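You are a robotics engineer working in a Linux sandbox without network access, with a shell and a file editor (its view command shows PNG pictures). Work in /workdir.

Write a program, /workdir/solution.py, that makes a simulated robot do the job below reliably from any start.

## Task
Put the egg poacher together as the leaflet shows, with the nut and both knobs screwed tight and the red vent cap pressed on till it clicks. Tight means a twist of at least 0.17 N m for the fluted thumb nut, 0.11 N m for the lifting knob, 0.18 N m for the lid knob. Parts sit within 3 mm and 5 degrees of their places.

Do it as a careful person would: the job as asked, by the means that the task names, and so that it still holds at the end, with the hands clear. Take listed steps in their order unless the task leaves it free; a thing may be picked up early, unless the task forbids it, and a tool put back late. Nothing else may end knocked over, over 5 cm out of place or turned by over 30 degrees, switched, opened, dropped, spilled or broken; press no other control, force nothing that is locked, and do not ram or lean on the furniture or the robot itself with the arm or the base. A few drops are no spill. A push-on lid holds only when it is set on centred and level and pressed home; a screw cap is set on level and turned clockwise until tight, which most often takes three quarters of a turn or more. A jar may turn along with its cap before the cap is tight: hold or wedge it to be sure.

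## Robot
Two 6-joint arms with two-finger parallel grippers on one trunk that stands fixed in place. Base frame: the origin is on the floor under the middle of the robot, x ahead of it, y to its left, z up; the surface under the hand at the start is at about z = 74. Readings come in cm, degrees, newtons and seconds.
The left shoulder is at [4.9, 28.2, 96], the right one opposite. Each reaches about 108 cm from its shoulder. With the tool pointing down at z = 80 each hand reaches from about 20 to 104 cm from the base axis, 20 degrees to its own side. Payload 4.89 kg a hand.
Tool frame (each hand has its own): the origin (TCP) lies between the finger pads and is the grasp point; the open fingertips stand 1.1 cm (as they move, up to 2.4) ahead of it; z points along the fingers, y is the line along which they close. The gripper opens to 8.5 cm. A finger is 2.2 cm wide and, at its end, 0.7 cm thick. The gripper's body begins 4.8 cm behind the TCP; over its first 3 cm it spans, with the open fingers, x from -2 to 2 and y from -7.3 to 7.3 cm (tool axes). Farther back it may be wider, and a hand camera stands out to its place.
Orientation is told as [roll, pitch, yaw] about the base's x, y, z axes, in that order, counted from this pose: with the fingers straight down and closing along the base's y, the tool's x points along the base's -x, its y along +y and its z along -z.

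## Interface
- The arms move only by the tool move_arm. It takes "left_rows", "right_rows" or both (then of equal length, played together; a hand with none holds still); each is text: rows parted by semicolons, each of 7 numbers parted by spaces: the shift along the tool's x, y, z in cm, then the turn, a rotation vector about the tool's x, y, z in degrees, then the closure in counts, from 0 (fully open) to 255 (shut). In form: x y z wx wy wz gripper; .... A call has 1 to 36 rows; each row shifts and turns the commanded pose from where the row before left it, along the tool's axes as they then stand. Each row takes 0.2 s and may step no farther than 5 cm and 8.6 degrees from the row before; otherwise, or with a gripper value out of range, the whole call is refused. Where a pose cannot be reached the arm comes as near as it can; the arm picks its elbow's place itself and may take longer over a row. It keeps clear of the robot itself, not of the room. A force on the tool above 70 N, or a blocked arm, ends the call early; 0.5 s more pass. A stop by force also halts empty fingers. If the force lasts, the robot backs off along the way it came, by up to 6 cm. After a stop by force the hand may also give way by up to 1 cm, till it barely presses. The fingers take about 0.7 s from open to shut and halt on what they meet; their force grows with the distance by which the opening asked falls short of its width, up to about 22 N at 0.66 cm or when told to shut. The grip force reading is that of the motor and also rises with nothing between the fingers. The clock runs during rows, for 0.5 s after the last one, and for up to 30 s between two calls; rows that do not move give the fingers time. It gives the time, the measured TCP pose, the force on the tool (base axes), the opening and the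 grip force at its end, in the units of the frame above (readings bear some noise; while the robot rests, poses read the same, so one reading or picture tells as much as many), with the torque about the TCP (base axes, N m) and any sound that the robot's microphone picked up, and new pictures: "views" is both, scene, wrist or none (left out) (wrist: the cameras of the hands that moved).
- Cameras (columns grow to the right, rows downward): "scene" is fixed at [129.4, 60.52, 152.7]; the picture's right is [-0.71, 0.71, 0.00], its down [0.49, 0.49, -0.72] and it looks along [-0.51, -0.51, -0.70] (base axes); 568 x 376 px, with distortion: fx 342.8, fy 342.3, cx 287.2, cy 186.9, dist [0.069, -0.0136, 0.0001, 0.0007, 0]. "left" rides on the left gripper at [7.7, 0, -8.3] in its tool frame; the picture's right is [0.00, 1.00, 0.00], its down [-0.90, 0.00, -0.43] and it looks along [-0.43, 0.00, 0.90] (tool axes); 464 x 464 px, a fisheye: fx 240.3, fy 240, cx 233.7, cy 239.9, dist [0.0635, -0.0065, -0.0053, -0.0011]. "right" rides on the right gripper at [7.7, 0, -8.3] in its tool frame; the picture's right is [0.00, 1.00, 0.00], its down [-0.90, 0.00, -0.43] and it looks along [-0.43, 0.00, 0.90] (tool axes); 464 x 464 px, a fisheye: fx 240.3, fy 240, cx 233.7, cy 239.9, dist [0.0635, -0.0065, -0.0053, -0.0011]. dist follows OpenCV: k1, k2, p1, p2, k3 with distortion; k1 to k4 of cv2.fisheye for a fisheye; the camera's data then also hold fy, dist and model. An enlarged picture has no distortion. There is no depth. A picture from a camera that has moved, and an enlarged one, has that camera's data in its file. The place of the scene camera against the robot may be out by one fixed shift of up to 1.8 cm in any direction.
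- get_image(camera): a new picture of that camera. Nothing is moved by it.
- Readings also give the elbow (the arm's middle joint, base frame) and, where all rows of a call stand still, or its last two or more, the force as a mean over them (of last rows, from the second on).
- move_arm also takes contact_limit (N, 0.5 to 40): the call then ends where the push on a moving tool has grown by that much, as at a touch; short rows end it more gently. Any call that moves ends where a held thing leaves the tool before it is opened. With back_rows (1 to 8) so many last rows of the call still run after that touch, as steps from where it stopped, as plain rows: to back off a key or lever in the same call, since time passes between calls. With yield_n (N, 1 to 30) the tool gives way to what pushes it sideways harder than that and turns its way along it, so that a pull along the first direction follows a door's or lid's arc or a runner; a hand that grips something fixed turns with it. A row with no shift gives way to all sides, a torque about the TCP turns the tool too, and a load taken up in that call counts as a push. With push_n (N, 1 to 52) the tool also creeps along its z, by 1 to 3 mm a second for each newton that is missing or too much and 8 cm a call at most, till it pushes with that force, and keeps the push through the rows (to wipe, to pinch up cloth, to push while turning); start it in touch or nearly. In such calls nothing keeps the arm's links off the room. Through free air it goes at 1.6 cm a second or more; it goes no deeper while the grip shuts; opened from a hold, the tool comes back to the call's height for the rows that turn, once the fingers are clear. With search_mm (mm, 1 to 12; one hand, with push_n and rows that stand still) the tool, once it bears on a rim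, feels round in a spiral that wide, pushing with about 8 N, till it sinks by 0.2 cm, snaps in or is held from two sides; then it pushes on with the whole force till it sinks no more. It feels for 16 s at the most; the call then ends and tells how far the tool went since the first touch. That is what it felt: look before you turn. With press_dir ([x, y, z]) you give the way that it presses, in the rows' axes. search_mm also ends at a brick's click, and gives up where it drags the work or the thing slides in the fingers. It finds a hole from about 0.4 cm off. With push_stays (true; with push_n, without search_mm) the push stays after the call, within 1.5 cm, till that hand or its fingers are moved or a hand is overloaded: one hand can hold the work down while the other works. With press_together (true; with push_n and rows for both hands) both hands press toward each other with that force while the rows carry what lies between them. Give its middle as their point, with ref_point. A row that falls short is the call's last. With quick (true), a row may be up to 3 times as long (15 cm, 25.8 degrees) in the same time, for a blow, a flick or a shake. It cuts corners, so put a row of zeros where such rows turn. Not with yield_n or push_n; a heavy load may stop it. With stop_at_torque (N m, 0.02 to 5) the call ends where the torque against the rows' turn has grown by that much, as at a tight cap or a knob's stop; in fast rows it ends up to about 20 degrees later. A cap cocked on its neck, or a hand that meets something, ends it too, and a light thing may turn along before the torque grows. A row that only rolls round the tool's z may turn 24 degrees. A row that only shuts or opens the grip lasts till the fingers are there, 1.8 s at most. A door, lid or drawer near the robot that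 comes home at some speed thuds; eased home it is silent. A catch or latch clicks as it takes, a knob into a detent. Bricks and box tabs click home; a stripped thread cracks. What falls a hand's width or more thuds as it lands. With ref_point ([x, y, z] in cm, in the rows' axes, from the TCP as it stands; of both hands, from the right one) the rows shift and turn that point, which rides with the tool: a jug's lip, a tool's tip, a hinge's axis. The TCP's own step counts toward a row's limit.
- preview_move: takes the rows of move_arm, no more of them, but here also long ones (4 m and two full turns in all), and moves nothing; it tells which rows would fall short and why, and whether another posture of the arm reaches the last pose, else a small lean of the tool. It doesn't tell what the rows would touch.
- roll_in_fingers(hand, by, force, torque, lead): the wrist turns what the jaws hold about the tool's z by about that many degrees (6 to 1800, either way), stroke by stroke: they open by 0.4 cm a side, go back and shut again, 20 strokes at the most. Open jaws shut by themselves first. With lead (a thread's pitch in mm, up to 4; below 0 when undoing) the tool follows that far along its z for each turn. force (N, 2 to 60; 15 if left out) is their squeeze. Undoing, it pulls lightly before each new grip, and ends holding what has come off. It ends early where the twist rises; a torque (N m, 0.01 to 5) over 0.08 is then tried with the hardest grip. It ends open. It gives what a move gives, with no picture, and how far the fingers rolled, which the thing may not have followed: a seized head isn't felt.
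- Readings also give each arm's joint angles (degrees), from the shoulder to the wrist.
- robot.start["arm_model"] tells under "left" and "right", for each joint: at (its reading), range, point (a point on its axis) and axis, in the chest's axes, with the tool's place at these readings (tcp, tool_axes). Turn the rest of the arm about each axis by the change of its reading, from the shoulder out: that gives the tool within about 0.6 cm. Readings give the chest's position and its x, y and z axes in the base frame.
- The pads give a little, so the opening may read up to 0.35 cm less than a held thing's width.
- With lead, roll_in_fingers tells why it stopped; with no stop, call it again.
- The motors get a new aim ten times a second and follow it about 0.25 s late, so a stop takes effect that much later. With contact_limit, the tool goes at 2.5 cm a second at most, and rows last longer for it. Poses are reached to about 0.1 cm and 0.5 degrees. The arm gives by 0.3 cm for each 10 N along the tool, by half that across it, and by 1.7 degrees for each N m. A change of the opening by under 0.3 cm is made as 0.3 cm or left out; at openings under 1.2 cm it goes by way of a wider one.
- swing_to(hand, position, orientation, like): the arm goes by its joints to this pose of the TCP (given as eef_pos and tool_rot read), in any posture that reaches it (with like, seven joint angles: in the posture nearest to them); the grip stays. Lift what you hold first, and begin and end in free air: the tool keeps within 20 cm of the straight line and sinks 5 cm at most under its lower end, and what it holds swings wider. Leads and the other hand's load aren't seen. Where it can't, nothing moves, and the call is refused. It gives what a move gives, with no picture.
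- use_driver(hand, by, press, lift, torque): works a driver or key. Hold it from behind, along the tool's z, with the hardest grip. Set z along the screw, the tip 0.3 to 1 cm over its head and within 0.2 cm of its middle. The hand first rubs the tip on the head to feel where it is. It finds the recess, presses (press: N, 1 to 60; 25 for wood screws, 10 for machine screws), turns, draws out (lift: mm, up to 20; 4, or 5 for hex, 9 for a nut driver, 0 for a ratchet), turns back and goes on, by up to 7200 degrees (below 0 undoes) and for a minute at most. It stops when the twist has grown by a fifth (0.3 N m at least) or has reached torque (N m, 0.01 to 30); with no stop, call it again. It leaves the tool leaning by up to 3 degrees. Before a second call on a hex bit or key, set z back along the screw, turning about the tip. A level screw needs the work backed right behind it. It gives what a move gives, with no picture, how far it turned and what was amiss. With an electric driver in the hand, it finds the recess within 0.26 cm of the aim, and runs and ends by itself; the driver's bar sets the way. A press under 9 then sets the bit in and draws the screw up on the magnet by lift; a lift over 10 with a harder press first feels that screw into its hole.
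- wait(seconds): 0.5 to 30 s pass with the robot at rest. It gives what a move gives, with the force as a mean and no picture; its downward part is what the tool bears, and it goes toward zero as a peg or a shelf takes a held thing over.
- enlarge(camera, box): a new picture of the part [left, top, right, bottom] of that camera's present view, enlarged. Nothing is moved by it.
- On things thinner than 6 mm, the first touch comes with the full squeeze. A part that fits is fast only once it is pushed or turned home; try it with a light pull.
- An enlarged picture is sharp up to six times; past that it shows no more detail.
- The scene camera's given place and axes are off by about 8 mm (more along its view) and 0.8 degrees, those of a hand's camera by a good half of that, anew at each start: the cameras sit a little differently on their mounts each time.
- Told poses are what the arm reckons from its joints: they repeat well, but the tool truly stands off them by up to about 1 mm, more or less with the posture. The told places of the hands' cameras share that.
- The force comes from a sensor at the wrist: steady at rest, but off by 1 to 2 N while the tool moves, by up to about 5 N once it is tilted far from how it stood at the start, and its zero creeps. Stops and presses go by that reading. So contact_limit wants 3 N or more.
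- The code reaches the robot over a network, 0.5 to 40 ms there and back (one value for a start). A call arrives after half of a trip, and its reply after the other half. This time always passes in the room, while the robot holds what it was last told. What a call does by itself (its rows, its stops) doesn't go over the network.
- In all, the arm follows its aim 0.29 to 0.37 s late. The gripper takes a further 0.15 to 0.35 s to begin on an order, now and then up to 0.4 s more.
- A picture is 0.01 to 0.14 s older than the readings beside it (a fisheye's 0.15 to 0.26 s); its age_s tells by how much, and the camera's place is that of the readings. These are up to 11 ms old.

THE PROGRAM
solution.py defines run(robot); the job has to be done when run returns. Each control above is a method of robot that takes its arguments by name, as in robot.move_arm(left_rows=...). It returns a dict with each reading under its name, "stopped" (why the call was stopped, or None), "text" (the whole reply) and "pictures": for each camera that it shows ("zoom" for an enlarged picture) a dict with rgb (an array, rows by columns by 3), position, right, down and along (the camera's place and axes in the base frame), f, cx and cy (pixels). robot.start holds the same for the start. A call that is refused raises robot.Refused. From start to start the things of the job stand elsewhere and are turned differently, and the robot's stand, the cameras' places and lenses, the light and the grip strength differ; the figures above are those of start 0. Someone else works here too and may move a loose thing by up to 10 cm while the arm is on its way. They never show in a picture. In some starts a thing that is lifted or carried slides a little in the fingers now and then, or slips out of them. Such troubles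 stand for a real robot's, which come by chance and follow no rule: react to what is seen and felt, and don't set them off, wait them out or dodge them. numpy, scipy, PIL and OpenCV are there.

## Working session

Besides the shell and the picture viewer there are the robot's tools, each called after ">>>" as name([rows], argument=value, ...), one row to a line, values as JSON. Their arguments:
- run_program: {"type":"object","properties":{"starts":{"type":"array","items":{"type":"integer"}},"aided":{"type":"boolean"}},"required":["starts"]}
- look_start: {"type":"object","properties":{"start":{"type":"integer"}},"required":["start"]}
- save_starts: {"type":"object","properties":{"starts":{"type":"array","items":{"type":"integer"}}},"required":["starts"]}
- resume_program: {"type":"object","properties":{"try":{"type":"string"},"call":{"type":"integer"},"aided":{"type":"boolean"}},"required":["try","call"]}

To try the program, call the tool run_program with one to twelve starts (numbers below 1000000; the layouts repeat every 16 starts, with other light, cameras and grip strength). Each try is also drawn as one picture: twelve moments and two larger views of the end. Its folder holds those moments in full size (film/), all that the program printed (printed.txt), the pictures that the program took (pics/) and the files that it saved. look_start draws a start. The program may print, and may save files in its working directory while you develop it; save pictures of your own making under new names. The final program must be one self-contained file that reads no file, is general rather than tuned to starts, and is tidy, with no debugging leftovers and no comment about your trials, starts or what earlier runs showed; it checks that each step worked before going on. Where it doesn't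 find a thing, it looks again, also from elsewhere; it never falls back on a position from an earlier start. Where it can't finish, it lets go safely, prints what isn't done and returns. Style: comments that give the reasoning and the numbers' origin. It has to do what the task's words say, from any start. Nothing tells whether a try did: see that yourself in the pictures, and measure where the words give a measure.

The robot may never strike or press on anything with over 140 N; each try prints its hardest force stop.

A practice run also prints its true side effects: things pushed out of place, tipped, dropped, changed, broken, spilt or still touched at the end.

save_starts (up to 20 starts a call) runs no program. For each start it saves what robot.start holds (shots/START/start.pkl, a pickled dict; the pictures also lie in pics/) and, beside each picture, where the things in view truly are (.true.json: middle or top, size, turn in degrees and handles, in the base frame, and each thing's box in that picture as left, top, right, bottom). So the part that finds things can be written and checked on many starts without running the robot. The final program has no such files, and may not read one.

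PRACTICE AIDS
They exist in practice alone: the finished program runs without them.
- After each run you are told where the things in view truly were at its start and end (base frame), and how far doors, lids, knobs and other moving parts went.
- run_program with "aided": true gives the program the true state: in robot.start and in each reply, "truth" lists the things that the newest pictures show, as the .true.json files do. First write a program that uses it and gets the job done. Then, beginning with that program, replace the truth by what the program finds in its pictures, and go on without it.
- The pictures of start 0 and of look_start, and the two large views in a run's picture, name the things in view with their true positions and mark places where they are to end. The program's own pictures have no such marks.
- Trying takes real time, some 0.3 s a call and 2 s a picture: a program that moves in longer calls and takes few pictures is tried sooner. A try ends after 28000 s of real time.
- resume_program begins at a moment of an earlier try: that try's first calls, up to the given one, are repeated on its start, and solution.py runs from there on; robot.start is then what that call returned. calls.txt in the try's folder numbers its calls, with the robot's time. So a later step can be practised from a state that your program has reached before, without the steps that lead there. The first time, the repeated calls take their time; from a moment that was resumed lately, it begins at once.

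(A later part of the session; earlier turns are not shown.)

```bash
cd /workdir && cat src/45_hand* src/60_work*
```

```text
# ----------------------------------------------------------------------------
# Driving one hand
# ----------------------------------------------------------------------------

ROWS_A_CALL = 36
SHUT = 255
TOUCH = 4.0              # N; the force reading is off by up to 2 N in motion
SHARPEST_BOX = 78        # px; an enlarged picture is sharp up to six times
LEAST_FIELD = 8.0        # cm; a closer view shows more detail than the shapes have
GIVE = np.array([0.015, 0.015, 0.03])    # cm per N across and along an upright tool, as stated


class Trouble(Exception):
    """A step did not work; it may be tried again."""


def straight(start, goal, step, step_angle=6.0):
    """Evenly spaced poses on the straight line from start (left out) to goal."""
    six = six_of(inv(start) @ goal)
    count = math.ceil(max(np.linalg.norm(six[:3]) / step, np.linalg.norm(six[3:]) / step_angle, 1))
    return [start @ nudge(six * k / count) for k in range(1, count + 1)]


def paced(poses, pace):
    """Picks one pose a row from a finely drawn way: at most pace cm and twice
    as many degrees apart, and slow at ends and bends, where the arm's lag
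    would cut the corner."""
    fine = np.array(poses[:1].tolist() + [p for a, b in zip(poses, poses[1:]) for p in straight(a, b, 0.25, 0.5)])
    steps = np.array([six_of(inv(a) @ b) for a, b in zip(fine, fine[1:])])
    length = np.maximum(np.linalg.norm(steps[:, :3], axis=1), np.linalg.norm(steps[:, 3:], axis=1) / 2) + 1e-9
    at = np.r_[0, np.cumsum(length)]
    heading = np.diff(fine[:, :3, 3], axis=0) / length[:, None]
    bends = np.r_[0, at[1:-1][np.linalg.norm(np.diff(heading, axis=0), axis=1) > 0.4], at[-1]]
    picked, k = [], 0
    while k < len(fine) - 1:
        stride = min(pace, 0.7 + 0.45 * abs(bends - at[k]).min())
        k = max(k + 1, np.searchsorted(at, at[k] + stride, "right") - 1)
        picked.append(fine[k])
    return picked


class Hand:
    """An arm with its gripper and camera, and their latest readings."""

    def __init__(self, robot, name):
        self.robot, self.name = robot, name
        chest = shift(*robot.start["chest position"])
        chest[:3, :3] = np.transpose(robot.start["chest axes"])
        self.arm = Arm(robot.start["arm_model"][name], chest)
        self.read(robot.start)
        self.aim = self.pose         # the commanded pose, from which rows count
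        self.first_view = View(robot.start["pictures"][name])
        self.camera = inv(self.pose) @ self.first_view.told
        self.mount = np.eye(4)       # the camera's error, once it is measured
        self.closure = 0
        self.part = self.grip = None
        self.hold = None             # the tool's pose in the held part's frame, as last seen
        self.taken = None            # that pose as it was taken, what a free fit then got wrong, and its share
        self.tare = None             # the free force reading, while the hand works in touch
        self.heard = ""

    def read(self, reply):
        def get(key):
            return np.array(reply[f"{self.name}_{key}"], float)

        self.pose = shift(*get("eef_pos"))
        self.pose[:3, :3] = Rotation.from_euler("xyz", get("tool_rot"), degrees=True).as_matrix() @ TOOL_DOWN[:3, :3]
        self.opening = float(get("opening"))
        self.force, self.torque = get("contact_force"), get("wrist_torque")

    def call(self, control, **arguments):
        try:
            reply = getattr(self.robot, control)(**arguments)
        except self.robot.Refused as refusal:
            self.aim = self.pose
            raise Trouble(f"a move was refused: {refusal}")
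        self.read(reply)
        self.heard += reply["text"]
        if "leant on" in reply["text"]:
            self.arm.spare += 0.7
            reply["stopped"] = reply["stopped"] or "the arm touched something"
        bent = np.zeros(3) if self.tare is None else GIVE * (self.force - self.tare)
        # The arm lands within about 0.05 cm and 0.3 degrees of its aim, by chance;
        # chasing that would double it. A larger difference is no chance.
        off = six_of(inv(self.aim) @ shift(*-bent) @ self.pose)
        lost = bool(reply["stopped"]) or control != "move_arm"
        shares = [1.0 if lost or np.linalg.norm(v) > most else 0.25 for v, most in ((off[:3], 0.11), (off[3:], 0.5))]
        self.aim = self.aim @ nudge(off * np.repeat(shares, 3))
        return reply

    @property
    def posture(self):
        return self.arm.solve(self.pose)[0]

    @property
    def push(self):
        """How hard the hand presses down."""
        return self.force[2] - self.tare[2]

    @property
    def held_pose(self):
        return self.pose @ inv(self.hold)

    def play(self, poses, still=0, closures=None, **options):
        """One row for each pose, then some that stand still. Gives the last reply."""
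        poses = list(poses) or [self.aim]
        poses += poses[-1:] * still
        closures = closures or [self.closure] * len(poses)
        for first in range(0, len(poses), ROWS_A_CALL):
            rows = []
            for pose, closure in zip(poses[first:first + ROWS_A_CALL], closures[first:]):
                rows.append(" ".join(f"{v:.4f}" for v in six_of(inv(self.aim) @ pose)) + f" {closure}")
                self.aim = pose
            reply = self.call("move_arm", **{f"{self.name}_rows": ";".join(rows)}, **options)
            if reply["stopped"]:
                break
        return reply

    def line(self, goal, step=1.0, **options):
        return self.play(straight(self.aim, goal, step, min(6.0, 4 * step)), **options)

    def settle(self, goal, step=0.6):
        """Goes straight to a pose near by, as exactly as the arm can."""
        for _ in range(3):
            if self.line(goal, step, still=1)["stopped"]:
                raise Trouble("the hand met something")
            far, angle = gap(self.pose, goal)
            if far < 0.11 and angle < 0.5:
                return

    def set_closure(self, opening):
        self.closure = int(np.clip(round(SHUT * (1 - opening / FULL_OPENING)), 0, SHUT))

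    def move_fingers(self, opening):
        """They begin up to 0.75 s late and need 0.7 s for their whole way."""
        self.set_closure(opening)
        return self.play([self.aim], still=4)

    def blinds(self):
        return [(solid, self.pose) for solid in hand_solids(round(self.opening, 1))]

    def picture(self):
        return View(self.robot.get_image(camera=self.name)["pictures"][self.name], self.mount, self.blinds())

    def close_up(self, points, margin=0.5):
        """An enlarged picture of these points, with margin cm around them."""
        view = copy.copy(self.first_view)
        view.pose = self.pose @ self.camera @ self.mount
        size = view.rgb.shape[0]
        uv = np.clip(view.pixels(points), 0, size)
        low, high = uv.min(0), uv.max(0)
        pixel = view.pixel_size(points.mean(0))
        side = int(np.clip(max(*(high - low + 2 * margin / pixel), LEAST_FIELD / pixel), SHARPEST_BOX, 0.8 * size))
        left, top = (int(v) for v in np.clip((low + high - side) / 2, 0, size - side))
        reply = self.robot.enlarge(camera=self.name, box=[left, top, left + side, top + side])
        return View(reply["pictures"]["zoom"], self.mount, self.blinds())


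# ----------------------------------------------------------------------------
# Moving about, and finding out where things are
# ----------------------------------------------------------------------------

# TCP places (x, y to the hand's own side, height over the table) that together
# show all that the arms reach; the later ones are for a second look.
LOOKOUTS = [(60, 12, 36), (84, 12, 32), (84, 42, 32), (58, 45, 34)]
MORE_LOOKOUTS = [(45, 30, 38), (72, 28, 33), (72, 0, 34), (72, 58, 33), (90, 28, 31), (42, 55, 36)]
LEAST_SCORE = 0.55       # a part in plain view scores over 0.7 by its colours
LEAST_SHARE = 0.42       # and shows edges along over half its outline; a wrong one seldom 0.4
FAINT = 0.2              # the score of the faintest patch that is worth a look, and of a mere guess

Finding = namedtuple("Finding", "merit part hand view")
Clue = namedtuple("Clue", "score middle span")
Hint = namedtuple("Hint", "merit pose view floor")


def shows(part, views, pose):
    """Whether the pictures show the part at this pose. A coloured one that
    stands free has edges all round, so more is asked of it."""
    least = 0.6 if part.kind in HUE_OF and not part.fallen else LEAST_SHARE
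    return evidence(part.look.shape, views, pose)[1] > least


def all_round(kind, pose):
    """The corners of a pan whose bracket may lie anywhere around it."""
    return np.vstack([apply(pose @ turn(z=a), kind.shape.corners) for a in range(0, 360, 45)])


class Surveyor(Planner):
    def rest_pose(self, hand):
        """Out to its own side and high, where it hides nothing and leaves the other hand the table."""
        return tool_pose((48, math.copysign(58, hand.arm.shoulder[1]), self.table + 38), 0)

    def load_of(self, hand):
        if not hand.part:
            return None
        balls = hand.part.kind.balls.copy()
        balls[:, :3] = apply(inv(hand.hold), balls[:, :3])
        return balls

    def check_hold(self, hand):
        """The fingers shut further if the part has left them."""
        part = hand.part
        if part and hand.opening < 0.6 * hand.grip.width:
            if part.base:
                part.part_from_base()
            part.pose = hand.held_pose
            part.pose = shift(*part.middle[:2], self.table) @ shift(*-part.kind.shape.middle[:2])
            part.lost, hand.part, hand.tare = True, None, None
            if flat_gap(part.pose, self.the(PAN).pose) < 20 and self.the(LID).loose:      # it may have struck the cups
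                for other in self.parts:
                    other.checked &= other.kind is not CUP
            raise Trouble(f"the {part.kind.name} has slipped out of the fingers")

    def rest(self, hand):
        if gap(hand.pose, self.rest_pose(hand))[0] > 3:
            self.drive(hand, self.rest_pose(hand), hand.opening)

    def travel(self, hand, goal, opening=None):
        """Brings a hand to goal by a free way; the other one makes room first."""
        for other in self.hands:
            if other is not hand:
                self.rest(other)
        self.drive(hand, goal, hand.opening if opening is None else opening)

    def drive(self, hand, goal, opening):
        way = self.way(hand, hand.pose, goal, max(opening, hand.opening), [hand.part], self.load_of(hand))
        if way is None:
            raise Trouble("there is no free way")
        if not hand.part:
            hand.set_closure(opening)
        hand.tare = None
        reply = hand.play(paced(way, 3.0 if hand.part else 4.0), still=2)
        self.check_hold(hand)
        if reply["stopped"]:
            raise Trouble(f"the {hand.name} arm was stopped: {reply['stopped']}")

    def viewpoint(self, hand, point, yaw, lean, distance):
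        """The tool's pose that has point in the middle of the picture."""
        pose = tool_pose((0, 0, 0), yaw, lean)
        camera = pose @ hand.camera
        return shift(*(point - distance * camera[:3, 2] - camera[:3, 3])) @ pose

    def heading_to(self, hand, point):
        return math.degrees(math.atan2(*(point - hand.arm.shoulder)[1::-1]))

    def go_to_see(self, point, distance, heading=None, lean=0, part=None):
        """Brings a camera about that far from point, as nearly as it can with this heading
        (else its arm's) and lean, and so that nothing hides the part. Gives its hand."""
        options = []
        for hand in self.hands:
            first = self.heading_to(hand, point) if heading is None else heading
            angles = list(itertools.product(range(-150, 181, 30), (0, -12, 12, 24)))
            poses = np.array([self.viewpoint(hand, point, first + a, b, distance) for a, b in angles])
            costs = self.pose_costs(hand, poses, FULL_OPENING, [part]) + [abs(a) / 150 + abs(b - lean) / 30 for a, b in angles]
            if part:
                sights = point + np.linspace(0.1, 0.7, 30)[:, None] * ((poses @ hand.camera)[:, None, :3, 3] - point)
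                costs += np.maximum(1 - self.room(sights, 0, [part]), 0)
            options += [(cost + flat_gap(hand.pose, pose) / 100, hand, pose) for cost, pose in zip(costs, poses) if np.isfinite(cost)]
        if not options:
            raise Trouble("no camera can be brought there")
        _, hand, pose = min(options, key=lambda option: option[0])
        self.travel(hand, pose, FULL_OPENING)
        return hand

    def lookouts(self, places):
        """Visits these lookouts with each hand, as far as it can."""
        for hand in self.hands:
            for x, y, height in places:
                pose = tool_pose((x, math.copysign(y, hand.arm.shoulder[1]), self.table + height), 0)
                if np.isfinite(self.pose_costs(hand, pose[None], FULL_OPENING)[0]):
                    self.travel(hand, pose, FULL_OPENING)
                    yield hand

    def on_table(self, view, pose):
        """The pose moved along the line of sight till it stands on the table."""
        way = pose[:3, 3] - view.pose[:3, 3]
        return level(*(pose[:3, 3] + way * (self.table - pose[2, 3]) / way[2]), yaw_of(pose))

    def scan(self, hand, view, kinds, known):
        """Takes a close look at whatever resembles one of kinds and is not a known part."""
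        hues, findings = HueMap(view, self.table), []
        for kind in kinds:
            for score, _, pose in hues.sightings(kind, COUNTS[kind] + 1):
                part = Part(kind, pose)
                sure = known + [finding.part for finding in findings if finding.merit > 0.6]
                if score < LEAST_SCORE or any(other.covers(part.middle) for other in sure):
                    continue
                close = hand.close_up(all_round(kind, pose) if kind is PAN else apply(pose, kind.shape.corners), 1.5)
                pose, share = identify(kind, close, pose)
                if share > LEAST_SHARE:
                    findings.append(Finding(score * share, Part(kind, self.on_table(close, pose)), hand, close))
        return findings

    def survey(self):
        """Finds every part and the leaflet, and calibrates both hand cameras."""
        self.parts = [Part(UNSEEN, shift(z=self.table))]
        views, findings, chosen = [], [], []
        for places in (LOOKOUTS, MORE_LOOKOUTS):
            for hand in self.lookouts(places):
                views.append(hand.picture())
                findings += self.scan(hand, views[-1], COUNTS, [f.part for f in findings if f.merit > 0.6])
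            chosen = []
            for finding in sorted(findings, key=lambda f: -f.merit):
                part = finding.part
                if (sum(c.part.kind is part.kind for c in chosen) < COUNTS[part.kind]
                        and not any(c.part.covers(part.middle) or part.covers(c.part.middle) for c in chosen)):
                    chosen.append(finding)
            missing = [kind.name for kind, count in COUNTS.items() if sum(c.part.kind is kind for c in chosen) < count]
            if not missing:
                break
        else:
            raise Trouble("not found: " + ", ".join(missing))
        self.parts = [Part(LEAFLET, find_leaflet(views, self.table))] + [finding.part for finding in chosen]

        self.table = float(np.mean([self.calibrate(hand) for hand in self.hands[::-1]]))
        for view in views:
            hand = min(self.hands, key=lambda h: np.linalg.norm(view.told[:3, 3] - h.arm.shoulder))
            view.pose = view.told @ hand.mount
        self.the(LEAFLET).pose = find_leaflet(views, self.table)
        for _, part, hand, view in chosen:
            view.pose = view.told @ hand.mount
            part.pose, _ = identify(part.kind, view, level(*part.pose[:2, 3], self.table, yaw_of(part.pose)))
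            part.pose, _ = locate(part.kind, [view], self.on_table(view, part.pose), 0.5)
        corners = np.vstack([apply(part.pose, part.kind.shape.corners)[:, :2] for part in self.parts if part.kind is not LEAFLET])
        self.bare = corners[ConvexHull(corners).vertices]

    def calibrate(self, hand):
        """Measures how the camera sits on its mount, by looking at one part
        from five sides. Gives the height of the part's foot: the table's."""
        orbit = [(-110, 0, 1.15), (-55, 20, 0.9), (0, -20, 1.1), (55, 15, 0.9), (110, 0, 1.15)]
        tours = []
        for part in self.parts:
            if part.kind in (PLATE, CUP, LID):
                heading, distance = self.heading_to(hand, part.middle), 20 + part.kind.shape.radius
                poses = np.array([self.viewpoint(hand, part.middle, heading + a, lean, distance * k) for a, lean, k in orbit])
                costs = self.pose_costs(hand, poses, FULL_OPENING)
                tours.append((np.minimum(costs, 3).sum() + 2 * (part.kind is LID), part, poses[np.isfinite(costs)]))
        for _, part, poses in sorted(tours, key=lambda tour: tour[0]):
            views = []
            for pose in poses:
                self.travel(hand, pose, FULL_OPENING)
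                views.append(hand.close_up(apply(part.pose, part.kind.shape.corners), 2.0))
            if len(views) >= 3:
                mount, pose, share = fit_mount(part.kind.shape, views, part.pose)
                if share > 0.7:
                    hand.mount = mount
                    return pose[2, 3]
        raise Trouble(f"the {hand.name} camera could not be calibrated")

    def screens(self, part, eye):
        """The solids of other parts that stand in front of this one, and the share of it that they leave in sight."""
        corners = apply(part.pose, part.look.shape.corners)
        probes, found = corners[::len(corners) // 150 + 1], []
        seen = np.ones(len(probes), bool)
        for other in self.parts:
            if other is not part and not other.astray and other.kind is not part.look.includes:
                back = inv(other.pose)
                for solid in other.kind.shape.solids:
                    hidden = solid.hides(apply(back, probes), apply(back, eye), 0.3)
                    found += [(solid, other.pose)] * bool(hidden.any())
                    seen &= ~hidden
        return found, seen.mean()

    def views_of(self, hand, part, margin, focus=None):
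        """Close-ups of a part and of a spot on it; the parts in front of it become blinds."""
        if hand.part:
            hand.part.pose = hand.held_pose
        views = [hand.close_up(apply(part.pose, patch), margin) for patch in part.look.patches]
        views += [] if focus is None else [hand.close_up(focus[None])]
        screens, _ = self.screens(part, views[0].pose[:3, 3])
        for view in views:
            view.blinds += screens
        return views

    def measure(self, hand, part, span=1.2, sweep=0.0, focus=None):
        """Corrects the pose of a part that stands where it was, or near by."""
        views = self.views_of(hand, part, span, focus)
        pose, _ = locate(part.look, views, part.pose, span, 0 if part.fallen else sweep, on_the_level(part.pose))
        if not shows(part, views, pose):
            part.lost = True
            raise Trouble(f"the {part.kind.name} is not where it was")
        part.move(pose)

    def searching(self, point):
        """Brings a camera over point from several sides, then over the whole table."""
        for distance, heading in ((32, None), (38, 80), (38, -80)):
            with suppress(Trouble):
                yield self.go_to_see(point, distance, heading)
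        yield from self.lookouts(LOOKOUTS + MORE_LOOKOUTS)

    def room_for(self, part, poses):
        """How far a lost part would be from the known ones; below 0 it would sink into them."""
        known = self.supposing([other for other in self.parts if not other.astray])
        return known.room(place_balls(poses, part.kind.balls), part.kind.balls[:, 3])

    def could_rest(self, part, pose):
        """Whether it would neither float nor sink. Bodies are told as solid, so a
        part in a hollow seems to sink by up to half its radius."""
        room, height = self.room_for(part, pose[None])[0], part.kind.shape.lowest(pose) - self.table
        stands = height < 0.8 and (part.kind.girth or tilt_of(pose) < 8)      # else it must lean on something
        return height > -0.5 and room > -0.5 * (1 + part.kind.shape.radius) and bool(stands or room < 0.8)

    def clues(self, view, part, last):
        """Where a lost part may lie: at patches of its hue that no other part explains, on the table or
        on what stands in front of it. A grey part makes no patch on others, so there it is guessed."""
        kind, pan, clues = part.kind, self.the(PAN), []
        known = [other for other in self.parts if not other.astray
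                 and (kind not in HUE_OF or other.kind in (kind, LEAFLET))]
        for score, _, pose in HueMap(view, self.table, known).sightings(kind, 4, True):
            way = view.pose[:3, 3] - pose[:3, 3]
            poses = np.array([shift(*(way * height / way[2])) @ pose for height in np.arange(0, 15, 0.25)])
            free = self.room_for(part, poses) > -0.4
            landings = [poses[0], *poses[1:][free[1:] & ~free[:-1]]]
            clues += [Clue(min(score, 0.6), apply(landing, kind.shape.middle), 2.5) for landing in landings if score > FAINT]
        if kind not in HUE_OF and flat_gap(last, pan.pose) < 30:
            heights = (0.45, 4.0, 7.0) if self.the(LID).loose else (8.5,)       # its floor, the plate, its rim; the lid
            clues += [Clue(FAINT, pan.pose[:3, 3] + (z + kind.shape.middle[2]) * UP, 9.0) for z in heights]
        return clues + [Clue(FAINT, apply(last, kind.shape.middle), 8.0)] * (not kind.girth)

    def hint(self, hand, part, clue):
        """The pose near a clue that best matches one close-up."""
        kind = part.kind
        part.pose = shift(*clue.middle - kind.shape.middle)
        views = self.views_of(hand, part, clue.span + 2.5)
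        floor = part.pose[2, 3] if part.pose[2, 3] < self.table + 1 else None
        start = guesses(kind, views, clue.middle, clue.span, floor)[0]
        pose, share = climb(kind, views, start, 2.0 * (floor is None))
        # A few edges fit anywhere, so a pose that is mostly hidden counts for less.
        in_view = views[0].unhidden(apply(pose, kind.shape.corners)).mean()
        return Hint(clue.score + share * min(1, 1.5 * in_view), pose, views[0], floor)

    def examine(self, part, hint):
        """Looks from three sides, slanting enough to show a bore, to tell how a
        part lies. Gives whether it is there."""
        kind, views, part.pose = part.kind, [hint.view], hint.pose
        first = math.degrees(math.atan2(*(part.middle - hint.view.pose[:3, 3])[1::-1]))
        for heading in (first, first + 120, first - 120):
            hand = self.go_to_see(part.middle, 20 + kind.shape.radius, heading, 24 if kind.girth else 0, part)
            views += self.views_of(hand, part, 3.5)
        pose, _ = climb(kind, views, hint.pose, 3.0 * (hint.floor is None))
        poses = [climb(kind, views[1:], guess)[0] for guess in guesses(kind, views[1:], apply(pose, kind.shape.middle), 2, hint.floor)]
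        pose = max([pose] + poses, key=lambda pose: (self.could_rest(part, pose), evidence(kind.whole, views[1:], pose)))
        part.fallen = tilt_of(pose) > 5 or pose[2, 3] > self.table + 0.4 or flat_gap(pose, self.the(PAN).pose) < 9
        if part.fallen:
            part.pose, _ = locate(kind, views[1:], pose, 0.3, 180, ANY_POSE)
        else:
            part.pose, _ = locate(kind, views[1:], level(*pose[:2, 3], self.table, yaw_of(pose)), 0.3, 180)
        return self.could_rest(part, part.pose) and shows(part, views[1:], part.pose)

    def find_again(self, part):
        """Looks for a loose part that was moved or has fallen. No spot is tried more than twice."""
        last, tried = part.pose, []
        for hand in self.searching(part.middle):
            view = hand.picture()
            clues = [clue for clue in self.clues(view, part, last) if view.inside(view.pixels(clue.middle), 40)
                     and sum(math.dist(clue.middle, other) < 2 for other in tried) < 2]
            tried += [clue.middle for clue in clues]
            for hint in sorted((self.hint(hand, part, clue) for clue in clues), key=lambda hint: -hint.merit)[:3]:
                with suppress(Trouble):      # a false hint may lie out of reach
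                    if hint.merit > FAINT + LEAST_SHARE - 0.05 and self.examine(part, hint):
                        part.lost = False
                        return
            part.pose = last
        raise Trouble(f"the {part.kind.name} was not found again")

    def find_pan_again(self):
        """Looks for the pan by its edges, since what is in it changes its colours."""
        pan = self.the(PAN)
        last = pan.pose
        for hand in self.searching(pan.middle):
            pose = search(pan.look.shape, [hand.picture()], [last @ turn(z=a) for a in range(-90, 91, 4)], 12, 0.5, 80)
            pan.move(locate(pan.look, [hand.close_up(all_round(pan.look, pose), 1.5)], pose, 1.5, 180)[0])
            pose, share = locate(pan.look, self.views_of(hand, pan, 1.0), pan.pose, 1.0, 10)
            if share > LEAST_SHARE + 0.1:
                pan.move(pose)
                for part in self.parts:
                    part.lost &= part.loose
                return
            pan.move(last)
        raise Trouble("the pan was not found again")

    def look_around(self, point):
        """Makes sure of the parts that may have been moved, by up to 10 cm, into the way of a hand at point."""
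        for part in self.parts:
            if (part.loose or part.kind is PAN) and not part.lost and part.distance(point[None])[0] < 16:
                with suppress(Trouble):
                    self.measure(self.go_to_see(part.middle, 20 + part.kind.shape.radius, part=part), part, sweep=10)
```

```bash
cd /workdir && cat dev/hook.py dev/st.py dev/tr.py dev/lg.sh dev/stats.py; ls runs | tail -30
```

```text
# ======================= DEV HOOK =======================
import sys, os, pickle, json, time
class Tap:
    def __init__(s, robot):
        s.r = robot; s.start = robot.start; s.Refused = robot.Refused; s.n = 0; s.log = open('log.txt', 'w', buffering=1); s.t = 0; s.rec = []
    def __getattr__(s, name):
        def f(**k):
            t0 = time.time()
            r = getattr(s.r, name)(**k); s.n += 1; s.t = r.get('t', s.t); s.last = r
            h = k.get('hand') or ('left' if 'left_rows' in k else 'right' if 'right_rows' in k else None)
            o = {a: b for a, b in k.items() if not a.endswith('_rows')}
            n = len(k[h + '_rows'].split(';')) if name == 'move_arm' else ''
            x = ''
            if h: x = f"{h[0]} p{r[h+'_eef_pos']} r{r[h+'_tool_rot']} F{r[h+'_contact_force']} T{r[h+'_wrist_torque']} op{r[h+'_opening']}".replace(', ', ' ')
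            extra = ''
            if name not in ('enlarge', 'get_image'):
                extra = ' | '.join(l for l in r['text'].split('\n') if l and not l.startswith(('left joints','right joints','left_', 'right_', 't:', 'chest', 'truth')))[:400]
            say(f"  #{s.n} t{s.t} {name}{n} {o or ''} {x} {extra}")
            s.rec.append((name, k, {a: ({c: {d: e for d, e in p.items() if d != 'rgb'} for c, p in b.items()} if a == 'pictures' else b) for a, b in r.items()}))
            return r
        return f
def say(*a):
    print(*a, file=TAP.log)
def pp(T): return f"({T[0,3]:.2f} {T[1,3]:.2f} {T[2,3]:.2f} y{yaw_of(T):.1f} t{tilt_of(T):.1f})"
def p6(T): return '[' + ' '.join(f'{v:.2f}' for v in six_of(T)) + ']'
KIND = {'poacher pan':PAN,'pan handle':HANDLE,'three-armed trivet':TRIVET,'cup plate':PLATE,'poaching cup':CUP,'poacher lid':LID,'finger guard':GUARD,'fluted thumb nut':NUT,'lifting knob':LIFTING_KNOB,'lid knob':LID_KNOB,'vent cap':CAP,'leaflet':LEAFLET}
def true_pose(t):
    k=KIND[t['name']];T=level(t['centre'][0],t['centre'][1],t['foot_top_z'][0],t['yaw'])
    if k is PAN: return T@shift(-2.8)
    if k is HANDLE: return T@shift(-7.8)
    if k is TRIVET: return T@shift(0,-1.98)
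    if k is LID: return T@turn(z=-90)
    if k is LEAFLET: return T@turn(z=-90)@shift(9.55)
    if k is LIFTING_KNOB: return T@turn(z=30)
    return T
def overlay(view, items, tag):
    im = cv2.convertScaleAbs(np.ascontiguousarray(view.rgb[:, :, ::-1]), alpha=1.3)
    for (shape, pose), col in zip(items, [(0,255,0),(255,0,255),(255,255,0),(0,255,255)]*4):
        for u in view.outline(shape, pose, 300)[1]: im[int(round(u[1])), int(round(u[0]))] = col
    cv2.putText(im, tag, (3, 14), 0, 0.5, (0, 255, 255), 1)
    cv2.imwrite(f'ov_{TAP.n:03d}_{tag.split()[0]}.jpg', im)
import pickle
ALLK=[*COUNTS,LEAFLET,HANDLED_PAN,UNSEEN,FILLED_PLATE]
class _P(pickle.Pickler):
    def persistent_id(s,o):
        if isinstance(o,Kind): return ('k',ALLK.index(o))
        if type(o).__name__=='Tap': return ('r',0)
        if isinstance(o,type) and globals().get(o.__name__) is o and o.__module__==Kind.__module__: return ('c',o.__name__)
def dump(o,f): _P(open(f,'wb')).dump(o)
def undump(f,robot=None):
    class U(pickle.Unpickler):
        def persistent_load(s,p): return ALLK[p[1]] if p[0]=='k' else robot if p[0]=='r' else globals()[p[1]]
    return U(open(f,'rb')).load()
# tracing of the real program (dev only)
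def wrapm(cls,name,before=None,after=None):
    f=getattr(cls,name)
    def g(self,*a,**k):
        if before: say(before(self,*a,**k))
        t0=time.time()
        try: r=f(self,*a,**k)
        except Trouble as e:
            if not getattr(e,'said',0): say('TROUBLE in',name,':',e);e.said=1
            raise
        if after: say(after(self,r,*a,**k),f'({time.time()-t0:.0f}s)')
        return r
    setattr(cls,name,g)
_locate=locate
def locate(kind,views,pose,span,sweep=0.0,sigma=UPRIGHT):
    p,sh=_locate(kind,views,pose,span,sweep,sigma)
    who=sys._getframe(1).f_code.co_name
    if who=='measure': who=sys._getframe(2).f_code.co_name
    if who not in('identify','survey'):
        say('see',who,kind.name,pp(p),'moved',p6(inv(pose)@p),f'share {sh:.2f}')
        for i,v in enumerate(views): overlay(v,[(kind.shape,p)],f'{who}{i} {kind.name} {sh:.2f}')
    return p,sh
wrapm(Fitter,'survey',after=lambda W,r:f'SURVEY table {W.table:.2f} '+'; '.join(p.kind.name+pp(p.pose) for p in W.parts)+' mounts '+' '.join(p6(h.mount) for h in W.hands))
wrapm(Fitter,'scan',after=lambda W,r,*a:'scan '+' '.join(f'{f.part.kind.name}{pp(f.part.pose)}{f.merit:.2f}' for f in r))
wrapm(Fitter,'take',lambda W,p,h,g:f'TAKE {p.kind.name} {pp(p.pose)} {h.name} lean {180-tilt_of(p.pose@g.hold):.0f} cost {g.cost:.1f} width {g.width} fits {g.fits}',lambda W,r,p,h,g:'hold vs grip '+p6(inv(g.hold)@h.hold)+' bias '+p6(h.taken[1])+f' share {h.taken[2]:.2f}')
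wrapm(Fitter,'inspect',after=lambda W,r,p:f'INSPECT {p.kind.name} {p6(inv(p.base.pose@p.seat)@p.pose)} -> {r}');wrapm(Fitter,'adjust',lambda W,h,s:'ADJUST');wrapm(Fitter,'find_pan_again',lambda W:'FIND PAN')
wrapm(Fitter,'see_hold',after=lambda W,r,h:f'slid {r:.2f} hold vs grip '+p6(inv(h.grip.hold)@h.hold))
wrapm(Fitter,'put_down',lambda W,h,p,*a:f'PUT {h.part.kind.name} {pp(p)} {h.name} lean {180-tilt_of(p@h.hold):.0f}')
wrapm(Fitter,'lower',after=lambda W,r,h,*a:f'LOWERED {h.part.kind.name} left {r:.2f} push {h.push:.1f}')
wrapm(Fitter,'screw',lambda W,h,*a:'SCREW')
wrapm(Fitter,'tighten',lambda W,h,t,z:f'TIGHTEN zero {z}',lambda W,r,*a:f'TIGHT {r}')
wrapm(Fitter,'find_again',lambda W,p:f'FIND {p.kind.name}',lambda W,r,p:f'FOUND {pp(p.pose)}')
wrapm(Fitter,'fetch');wrapm(Fitter,'insert');wrapm(Fitter,'press_cap',lambda *a:'PRESS',lambda W,r,c:f'PRESSED {c.fast}');wrapm(Fitter,'finish');wrapm(Fitter,'put_right')
wrapm(Fitter,'clues',after=lambda W,r,*a:'CLUES '+' '.join(f'{x.middle.round(1)}{x.span}:{x.score:.2f}' for x in r))
wrapm(Fitter,'hint',after=lambda W,r,*a:f'hint {pp(r.pose)} {r.merit:.2f}')
wrapm(Fitter,'examine',lambda W,p,h:'EXAMINE '+pp(h.pose),lambda W,r,p,*a:f'EXAMINED {r} {pp(p.pose)} fallen {p.fallen}')
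wrapm(Fitter,'sweeps',lambda W,p:f'SWEEPS {p.kind.name} {pp(p.pose)}',lambda W,r,p:f'strokes {r and len(r.poses)}')
wrapm(Fitter,'stand',after=lambda W,r,p,t:f'STAND {len(t)} takes, cost {r.cost:.1f} {pp(r.goal)}')
wrapm(Fitter,'find_stud',after=lambda W,r,h,t,s:f'STUD {(r-s)[:2,3].round(2)}');wrapm(Fitter,'unscrew',lambda *a:'UNSCREW');wrapm(Fitter,'install');wrapm(Fitter,'clear_hands',lambda W:'CLEAR')
_ev=evidence
def evidence(shape,views,pose):
    r=_ev(shape,views,pose);say(f'    ev {pp(pose)} {r[0]:.0f} {r[1]:.2f}');return r
_do=Fitter.install
def do_step(W,step):
    say('STEP',sum(p.base is not None for p in W.parts),step.kind.name,'call',TAP.n,'t',TAP.t)
    return _do(W,step)
Fitter.install=do_step
_pr=Fitter.put_right
def put_right(W):
    if sys._getframe(1).f_code.co_name=='assemble' or any(p.lost for p in W.parts): dump(W,f'state_{TAP.n}.pkl')
    return _pr(W)
Fitter.put_right=put_right
_run=run
def run(robot):
    global TAP
    TAP=robot=Tap(robot)
    if 'arm_model' not in robot.start or robot.start['t']>0:
        f=open('/workdir/dev/resume.txt').read().split()[0];TAP.n=int(f.split('_')[-1][:-4])
        W=undump('/workdir/runs/'+f,robot)
        try: W.assemble();print('assembled')
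        except Trouble as e: print('Stopped',e)
        W.clear_hands()
    else: _run(robot)
#!/bin/bash
# lg.sh run from to : trace lines between STEP from and STEP to
awk -v a="$2" -v b="$3" '/^STEP/{s=$2+0; on=(s>=a&&s<=b)} on' /workdir/runs/$1/log.txt | if [ -z "$4" ]; then grep -v "^  #"; else grep -v "enlarge\|get_image"; fi | cut -c1-${W:-170}
import re,glob,sys,collections
pats=sys.argv[1:] or ['025','026']
low=collections.defaultdict(list);ratio=collections.defaultdict(list);insp=collections.defaultdict(list);adj=collections.Counter()
for f in sorted(g for p in pats for g in glob.glob(f'/workdir/runs/{p}*/log.txt')):
    ins=False
    for l in open(f):
        if l.startswith('see seize'): s0=float(l.split()[-1])
        if l.startswith('see insert'): ins=True
        if l.startswith('LOWERED') and ins:
            m=re.match(r'LOWERED (.*) left (\S+)',l);low[m[1]].append(float(m[2]));ins=False
        if l.startswith('see see_hold'):
            m=re.match(r'see see_hold (.*?) \(',l);ratio[m[1]].append(float(l.split()[-1])/max(s0,.01))
        if l.startswith('INSPECT'):
            m=re.match(r'INSPECT (.*?) \[(.*?)\]',l);k=m[1];v=list(map(float,m[2].split()));insp[k].append((v[0]**2+v[1]**2)**.5)
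        if l.startswith('ADJUST'): adj[k]+=1
for k,v in low.items(): print('LOW',k,' '.join(f'{x:.2f}' for x in v))
for k,v in ratio.items(): print('RATIO',k,len(v),' '.join(f'{x:.2f}' for x in sorted(v)[:14]))
for k,v in insp.items(): print('INSP',k,len(v),'adj',adj[k],' '.join(f'{x:.2f}' for x in sorted(v)[::-1][:14]))
021_start37
021_start38
022_start10
022_start6
023_start14
023_start8
024_start24
024_start30
025_start39
025_start41
025_start42
025_start48
025_start54
025_start59
026_start37
026_start40
026_start41
026_start44
026_start45
026_start46
026_start47
026_start49
027_start37
027_start50
027_start51
027_start52
027_start53
027_start55
027_start56
027_start57
```

```bash
cd /workdir && for d in runs/027_*; do echo == $d; grep -n -E "TROUBLE|^STEP" $d/log.txt | grep -B1 TROUBLE | grep -v "^--" | cut -c1-160; done; python3 dev/stats.py 027
```

```text
== runs/027_start37
89:STEP 0 handle call 79 t 107.5
101:TROUBLE in take : the cup has slipped out of the fingers
336:STEP 3 plate call 237 t 458.4
349:TROUBLE in take : the plate has slipped out of the fingers
739:STEP 8 cup call 489 t 945.4
745:TROUBLE in take : the cup needs another grip
812:STEP 9 lid call 529 t 1028.0
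830:TROUBLE in insert : the lid has slid in the fingers
== runs/027_start50
84:STEP 0 handle call 74 t 101.2
104:TROUBLE in insert : the pan is not where it was
157:STEP 0 handle call 112 t 188.1
210:TROUBLE in insert : the handle caught and swung in the fingers
255:STEP 0 handle call 166 t 313.4
313:TROUBLE in insert : the handle caught and swung in the fingers
885:STEP 8 cup call 569 t 1115.3
940:TROUBLE in insert : the cup caught and swung in the fingers
== runs/027_start51
== runs/027_start52
76:STEP 0 handle call 66 t 99.3
129:TROUBLE in insert : the handle caught and swung in the fingers
== runs/027_start53
284:STEP 2 trivet call 217 t 404.9
290:TROUBLE in take : the trivet is not where it was
322:STEP 2 trivet call 233 t 438.4
351:TROUBLE in insert : the trivet caught and swung in the fingers
== runs/027_start55
820:STEP 9 lid call 538 t 1014.5
849:TROUBLE in insert : the lid caught and swung in the fingers
== runs/027_start56
73:STEP 0 handle call 63 t 99.1
116:TROUBLE in insert : the handle caught and swung in the fingers
205:STEP 1 nut call 137 t 276.9
219:TROUBLE in insert : the nut has slipped out of the fingers
627:STEP 2 trivet call 431 t 888.7
682:TROUBLE in insert : the trivet caught and swung in the fingers
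== runs/027_start57
88:STEP 0 handle call 78 t 102.2
250:TROUBLE in insert : the handle has slid in the fingers
LOW handle 0.05 0.02 0.04 2.43 2.34 -0.01 1.43 2.29 0.01 -0.10 2.25 -0.03 0.06 0.02 2.20 -0.07 0.02 -0.01
LOW nut 0.59 0.66 0.66 0.58 0.68 0.61 0.62 0.52
LOW trivet 0.14 0.09 0.08 0.15 5.99 0.16 0.14 0.36 0.41 3.07 0.18 0.10
LOW plate 0.11 2.50 0.07 0.07 0.04 0.08 0.08 0.06 0.06
LOW lifting knob 0.74 0.74 0.80 0.70 0.78 0.71 0.73 0.73
LOW cup 0.07 0.03 0.05 0.07 0.06 0.04 0.04 0.19 0.23 0.03 0.02 0.03 0.04 0.07 0.05 0.09 0.05 0.03 0.10 0.08 0.09 0.05 0.06 0.05 0.07 0.11 0.09 0.07 0.08 0.01 0.07 0.04 0.08
LOW lid 0.44 0.21 -0.02 0.00 -0.09 -0.02 -0.05 -0.03 0.37 0.03 0.02
LOW finger guard 0.12 0.08 0.10 0.13 0.08 0.05 0.06 0.03
LOW lid knob 0.58 0.57 0.62 0.60 0.59 0.58 0.59 0.59
LOW vent cap 0.12 0.13 0.61 0.16 0.59 0.08 0.09 0.68 0.73 0.78 0.09 0.12 0.14
INSP handle 8 adj 0 0.16 0.15 0.14 0.12 0.11 0.09 0.08 0.02
INSP nut 8 adj 0 0.11 0.09 0.09 0.08 0.07 0.06 0.04 0.02
INSP trivet 13 adj 5 0.24 0.23 0.22 0.20 0.17 0.13 0.13 0.12 0.10 0.08 0.07 0.07 0.03
INSP plate 8 adj 0 0.16 0.09 0.09 0.09 0.04 0.04 0.03 0.02
INSP lifting knob 16 adj 7 0.11 0.10 0.10 0.10 0.09 0.09 0.09 0.09 0.08 0.08 0.08 0.07 0.06 0.06
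INSP cup 33 adj 1 0.13 0.12 0.11 0.11 0.09 0.09 0.09 0.09 0.08 0.07 0.07 0.07 0.07 0.06
INSP lid 8 adj 0 0.13 0.13 0.12 0.09 0.09 0.06 0.05 0.02
INSP finger guard 8 adj 0 0.06 0.06 0.06 0.05 0.05 0.04 0.04 0.02
INSP lid knob 14 adj 6 0.10 0.08 0.07 0.06 0.06 0.06 0.04 0.04 0.03 0.03 0.02 0.02 0.01 0.01
INSP vent cap 16 adj 0 0.16 0.13 0.11 0.11 0.09 0.09 0.07 0.07 0.07 0.06 0.05 0.04 0.04 0.04
```

```bash
cd /workdir && for d in runs/027_*; do grep -v "^  #" $d/log.txt | grep -B7 "caught and swung" | cut -c1-170 | sed "s|^|$(basename $d) |"; done; cat dev/d1.py dev/c0.py
```

```text
027_start50 see seize handle (74.16 38.48 73.93 y-29.8 t0.0) moved [0.09 0.03 0.00 0.00 0.00 -0.04] share 0.82
027_start50 hold vs grip [0.02 -0.02 0.01 -0.00 -0.10 -0.22] bias [0.00 -0.00 -0.01 -0.00 0.23 -0.02] share 0.83 (14s)
027_start50 slid 0.06 hold vs grip [0.04 -0.01 0.03 -0.00 -0.44 -0.27] (1s)
027_start50 see insert pan (79.17 -13.54 73.93 y89.6 t0.0) moved [-0.02 0.11 0.00 0.00 0.00 -0.34] share 0.80
027_start50     ev (79.17 -13.54 73.93 y89.6 t0.0) 782 0.81
027_start50 LOWERED handle left 0.04 push 0.5 (13s)
027_start50 slid 0.59 hold vs grip [-0.01 -0.04 0.27 0.00 1.55 -0.06] (2s)
027_start50 TROUBLE in insert : the handle caught and swung in the fingers
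027_start50 --
027_start50 LOWERED handle left 2.34 push 0.8 (5s)
027_start50 slid 0.07 hold vs grip [0.14 -0.02 -0.06 0.20 0.01 0.33] (1s)
027_start50 slid 0.06 hold vs grip [0.13 0.00 -0.05 0.20 0.09 0.19] (1s)
027_start50 see insert pan (79.17 -13.53 73.93 y89.6 t0.0) moved [-0.00 -0.01 0.00 0.00 0.00 -0.01] share 0.78
027_start50     ev (79.17 -13.53 73.93 y89.6 t0.0) 759 0.80
027_start50 LOWERED handle left -0.01 push 1.3 (11s)
027_start50 slid 1.21 hold vs grip [0.07 -0.01 -0.06 0.21 -5.48 0.21] (1s)
027_start50 TROUBLE in insert : the handle caught and swung in the fingers
027_start50 --
027_start50 see seize cup (60.15 25.66 73.93 y-178.8 t0.0) moved [-0.01 0.01 0.00 0.00 0.00 -0.66] share 0.99
027_start50 hold vs grip [0.01 -0.03 0.04 0.21 -0.10 -1.01] bias [0.00 0.00 -0.00 -0.00 -0.00 0.01] share 1.00 (14s)
027_start50 slid 0.23 hold vs grip [0.03 -0.03 0.12 0.19 -2.57 -1.01] (1s)
027_start50 see insert plate (79.13 -13.36 77.58 y90.1 t0.0) moved [-0.14 0.04 0.00 0.00 0.00 -0.81] share 0.92
027_start50     ev (79.13 -13.36 77.58 y90.1 t0.0) 340 0.96
027_start50 LOWERED cup left 0.19 push 0.4 (12s)
027_start50 slid 1.42 hold vs grip [-0.11 -0.03 -0.96 0.32 12.69 1.21] (1s)
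027_start50 TROUBLE in insert : the cup caught and swung in the fingers
027_start52 see seize handle (77.44 25.43 73.99 y70.8 t0.0) moved [0.03 0.11 0.00 0.00 0.00 -0.32] share 0.84
027_start52 hold vs grip [0.04 -0.07 0.07 -0.00 -0.10 -0.76] bias [-0.00 -0.00 0.00 -0.00 0.08 -0.01] share 0.82 (12s)
027_start52 slid 0.04 hold vs grip [0.06 -0.07 0.05 -0.00 0.05 -0.76] (1s)
027_start52 see insert pan (68.91 5.03 73.99 y89.6 t0.0) moved [-0.02 0.11 0.00 0.00 0.00 -0.51] share 0.73
027_start52     ev (68.91 5.03 73.99 y89.6 t0.0) 678 0.76
027_start52 LOWERED handle left 2.25 push -0.5 (6s)
027_start52 slid 0.79 hold vs grip [0.02 -0.05 0.10 0.03 3.28 0.72] (1s)
027_start52 TROUBLE in insert : the handle caught and swung in the fingers
027_start53 see seize trivet (48.45 35.03 73.94 y47.1 t0.0) moved [-0.07 -0.01 0.00 0.00 0.00 -0.08] share 0.91
027_start53 hold vs grip [-0.08 0.06 -0.05 -0.10 -0.30 -0.62] bias [0.05 -0.01 -0.06 -0.08 -0.30 0.01] share 0.96 (18s)
027_start53 slid 0.35 hold vs grip [-0.24 0.06 -0.34 -0.10 -0.42 -0.42] (1s)
027_start53 see insert pan (79.06 0.04 73.94 y90.4 t0.0) moved [-0.07 0.08 0.00 0.00 0.00 0.10] share 0.85
027_start53     ev (79.06 0.04 73.94 y90.4 t0.0) 761 0.91
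027_start53 LOWERED trivet left 5.99 push 0.5 (5s)
027_start53 slid 1.32 hold vs grip [-0.29 0.06 -0.63 -0.08 5.61 -0.41] (1s)
027_start53 TROUBLE in insert : the trivet caught and swung in the fingers
027_start55 see seize lid (94.23 -17.47 73.94 y103.7 t0.0) moved [-0.05 0.07 0.00 0.00 0.00 -0.57] share 0.82
027_start55 hold vs grip [-0.06 -0.04 -0.09 -0.12 -0.10 -0.72] bias [0.00 0.00 0.05 -0.01 -0.04 -0.00] share 0.86 (14s)
027_start55 slid 0.04 hold vs grip [-0.04 -0.04 -0.12 -0.12 -0.16 -0.71] (1s)
027_start55 see insert pan (84.10 10.01 73.94 y88.9 t0.0) moved [-0.02 -0.11 0.00 0.00 0.00 -0.21] share 0.84
027_start55     ev (84.10 10.01 73.94 y88.9 t0.0) 585 0.88
027_start55 LOWERED lid left -0.05 push 1.4 (9s)
027_start55 slid 0.70 hold vs grip [-0.07 -0.04 0.03 -0.12 1.26 2.56] (1s)
027_start55 TROUBLE in insert : the lid caught and swung in the fingers
027_start56 LOWERED handle left 2.20 push 0.6 (6s)
027_start56 slid 0.14 hold vs grip [0.14 0.01 0.08 0.00 0.11 0.55] (1s)
027_start56 slid 0.18 hold vs grip [0.16 0.00 0.06 0.00 0.28 0.57] (1s)
027_start56 see insert pan (56.01 15.21 74.01 y86.4 t0.0) moved [0.01 -0.01 0.00 0.00 0.00 -0.01] share 0.80
027_start56     ev (56.01 15.21 74.01 y86.4 t0.0) 732 0.78
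027_start56 LOWERED handle left -0.07 push 2.0 (12s)
027_start56 slid 1.76 hold vs grip [0.06 0.01 1.08 -0.02 3.68 -1.05] (1s)
027_start56 TROUBLE in insert : the handle caught and swung in the fingers
027_start56 --
027_start56 LOWERED trivet left 0.41 push 0.2 (8s)
027_start56 slid 0.25 hold vs grip [-0.22 0.00 -0.06 0.20 -0.48 -0.22] (1s)
027_start56 slid 0.27 hold vs grip [-0.21 0.00 -0.08 0.20 -0.57 -0.31] (1s)
027_start56 see insert pan (55.99 15.14 74.01 y85.6 t0.0) moved [-0.02 -0.01 0.00 0.00 0.00 0.06] share 0.72
027_start56     ev (55.99 15.14 74.01 y85.6 t0.0) 533 0.79
027_start56 LOWERED trivet left 3.07 push 0.7 (8s)
027_start56 slid 2.88 hold vs grip [-0.29 0.01 -0.99 0.25 14.64 -0.36] (1s)
027_start56 TROUBLE in insert : the trivet caught and swung in the fingers
exec(open('/workdir/dev/c0.py').read())
import re
def pics_of(run):
    files=sorted(glob.glob(run+'/pics/*.png'),key=lambda f:int(os.path.basename(f).split('_')[0]));files=[f for f in files if not os.path.basename(f).startswith('000')]
    out={};k=0
    for l in open(run+'/log.txt'):
        if l.startswith('  #') and (' enlarge ' in l or ' get_image ' in l):
            out[int(l.split()[0][1:])]=files[k];k+=1
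    return out
if __name__=='__main__':
    run='/workdir/runs/026_start37';F=pics_of(run)
    W=undump(run+'/state_517.pkl');h=W.hands[0];pan=W.the(PAN)
    print(pp(pan.pose))
    BOWL=Shape([PAN.shape.solids[0]],[ring(9.18,7,n=96)],floor=4.7)
    ims=[]
    for n in (510,511,519,520):
        v=View(load(F[n]),h.mount);print(n,F[n],v.lens['f'],1/v.pixel_size(pan.middle))
        for shape in (HANDLED_PAN.shape,BOWL):
          for dx in (-.3,0,.3,.6):
            p,s=fit(shape,[v],shift(dx)@pan.pose);print('  ',dx,pp(p),round(s,2))
        ims.append(crop(v,HANDLED_PAN.shape,pan.pose,600,20))
    cv2.imwrite('/workdir/pics/m.png',np.vstack([np.hstack(ims[:2]),np.hstack(ims[2:])]))
exec(open('/workdir/dev/lib.py').read())
exec(open('/workdir/dev/st.py').read())
import time
def pp(T): return f"({T[0,3]:.2f} {T[1,3]:.2f} {T[2,3]:.2f} y{yaw_of(T):.1f} t{tilt_of(T):.1f})"
def crop(v,shape,pose,size=440,r=2.6,dr=True):
    c=v.pixels(apply(pose,shape.middle));h=r/v.pixel_size(apply(pose,shape.middle));k=size/2/h
    M=np.array([[k,0,size/2-k*c[0]],[0,k,size/2-k*c[1]]])
    im=cv2.warpAffine(cv2.convertScaleAbs(np.ascontiguousarray(v.rgb[:,:,::-1]),alpha=1.2),M,(size,size),flags=cv2.INTER_CUBIC)
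    if dr:
        for u in v.outline(shape,pose,500)[1]: cv2.circle(im,tuple(np.rint(M@[*u,1]).astype(int)),1,(0,255,0),-1)
    return im
def wides(name=None):
    for f in sorted(glob.glob('/workdir/runs/*/wide_*.pkl'),key=lambda f:(f.split('/')[-2],int(f.split('_')[-1][:-4]))):
        W,view,part,last,tr=undump(f)
        if name in (None,part.kind.name) and tr and tr[0][0][2]>70: yield f[14:],W,view,part,last,tr
```

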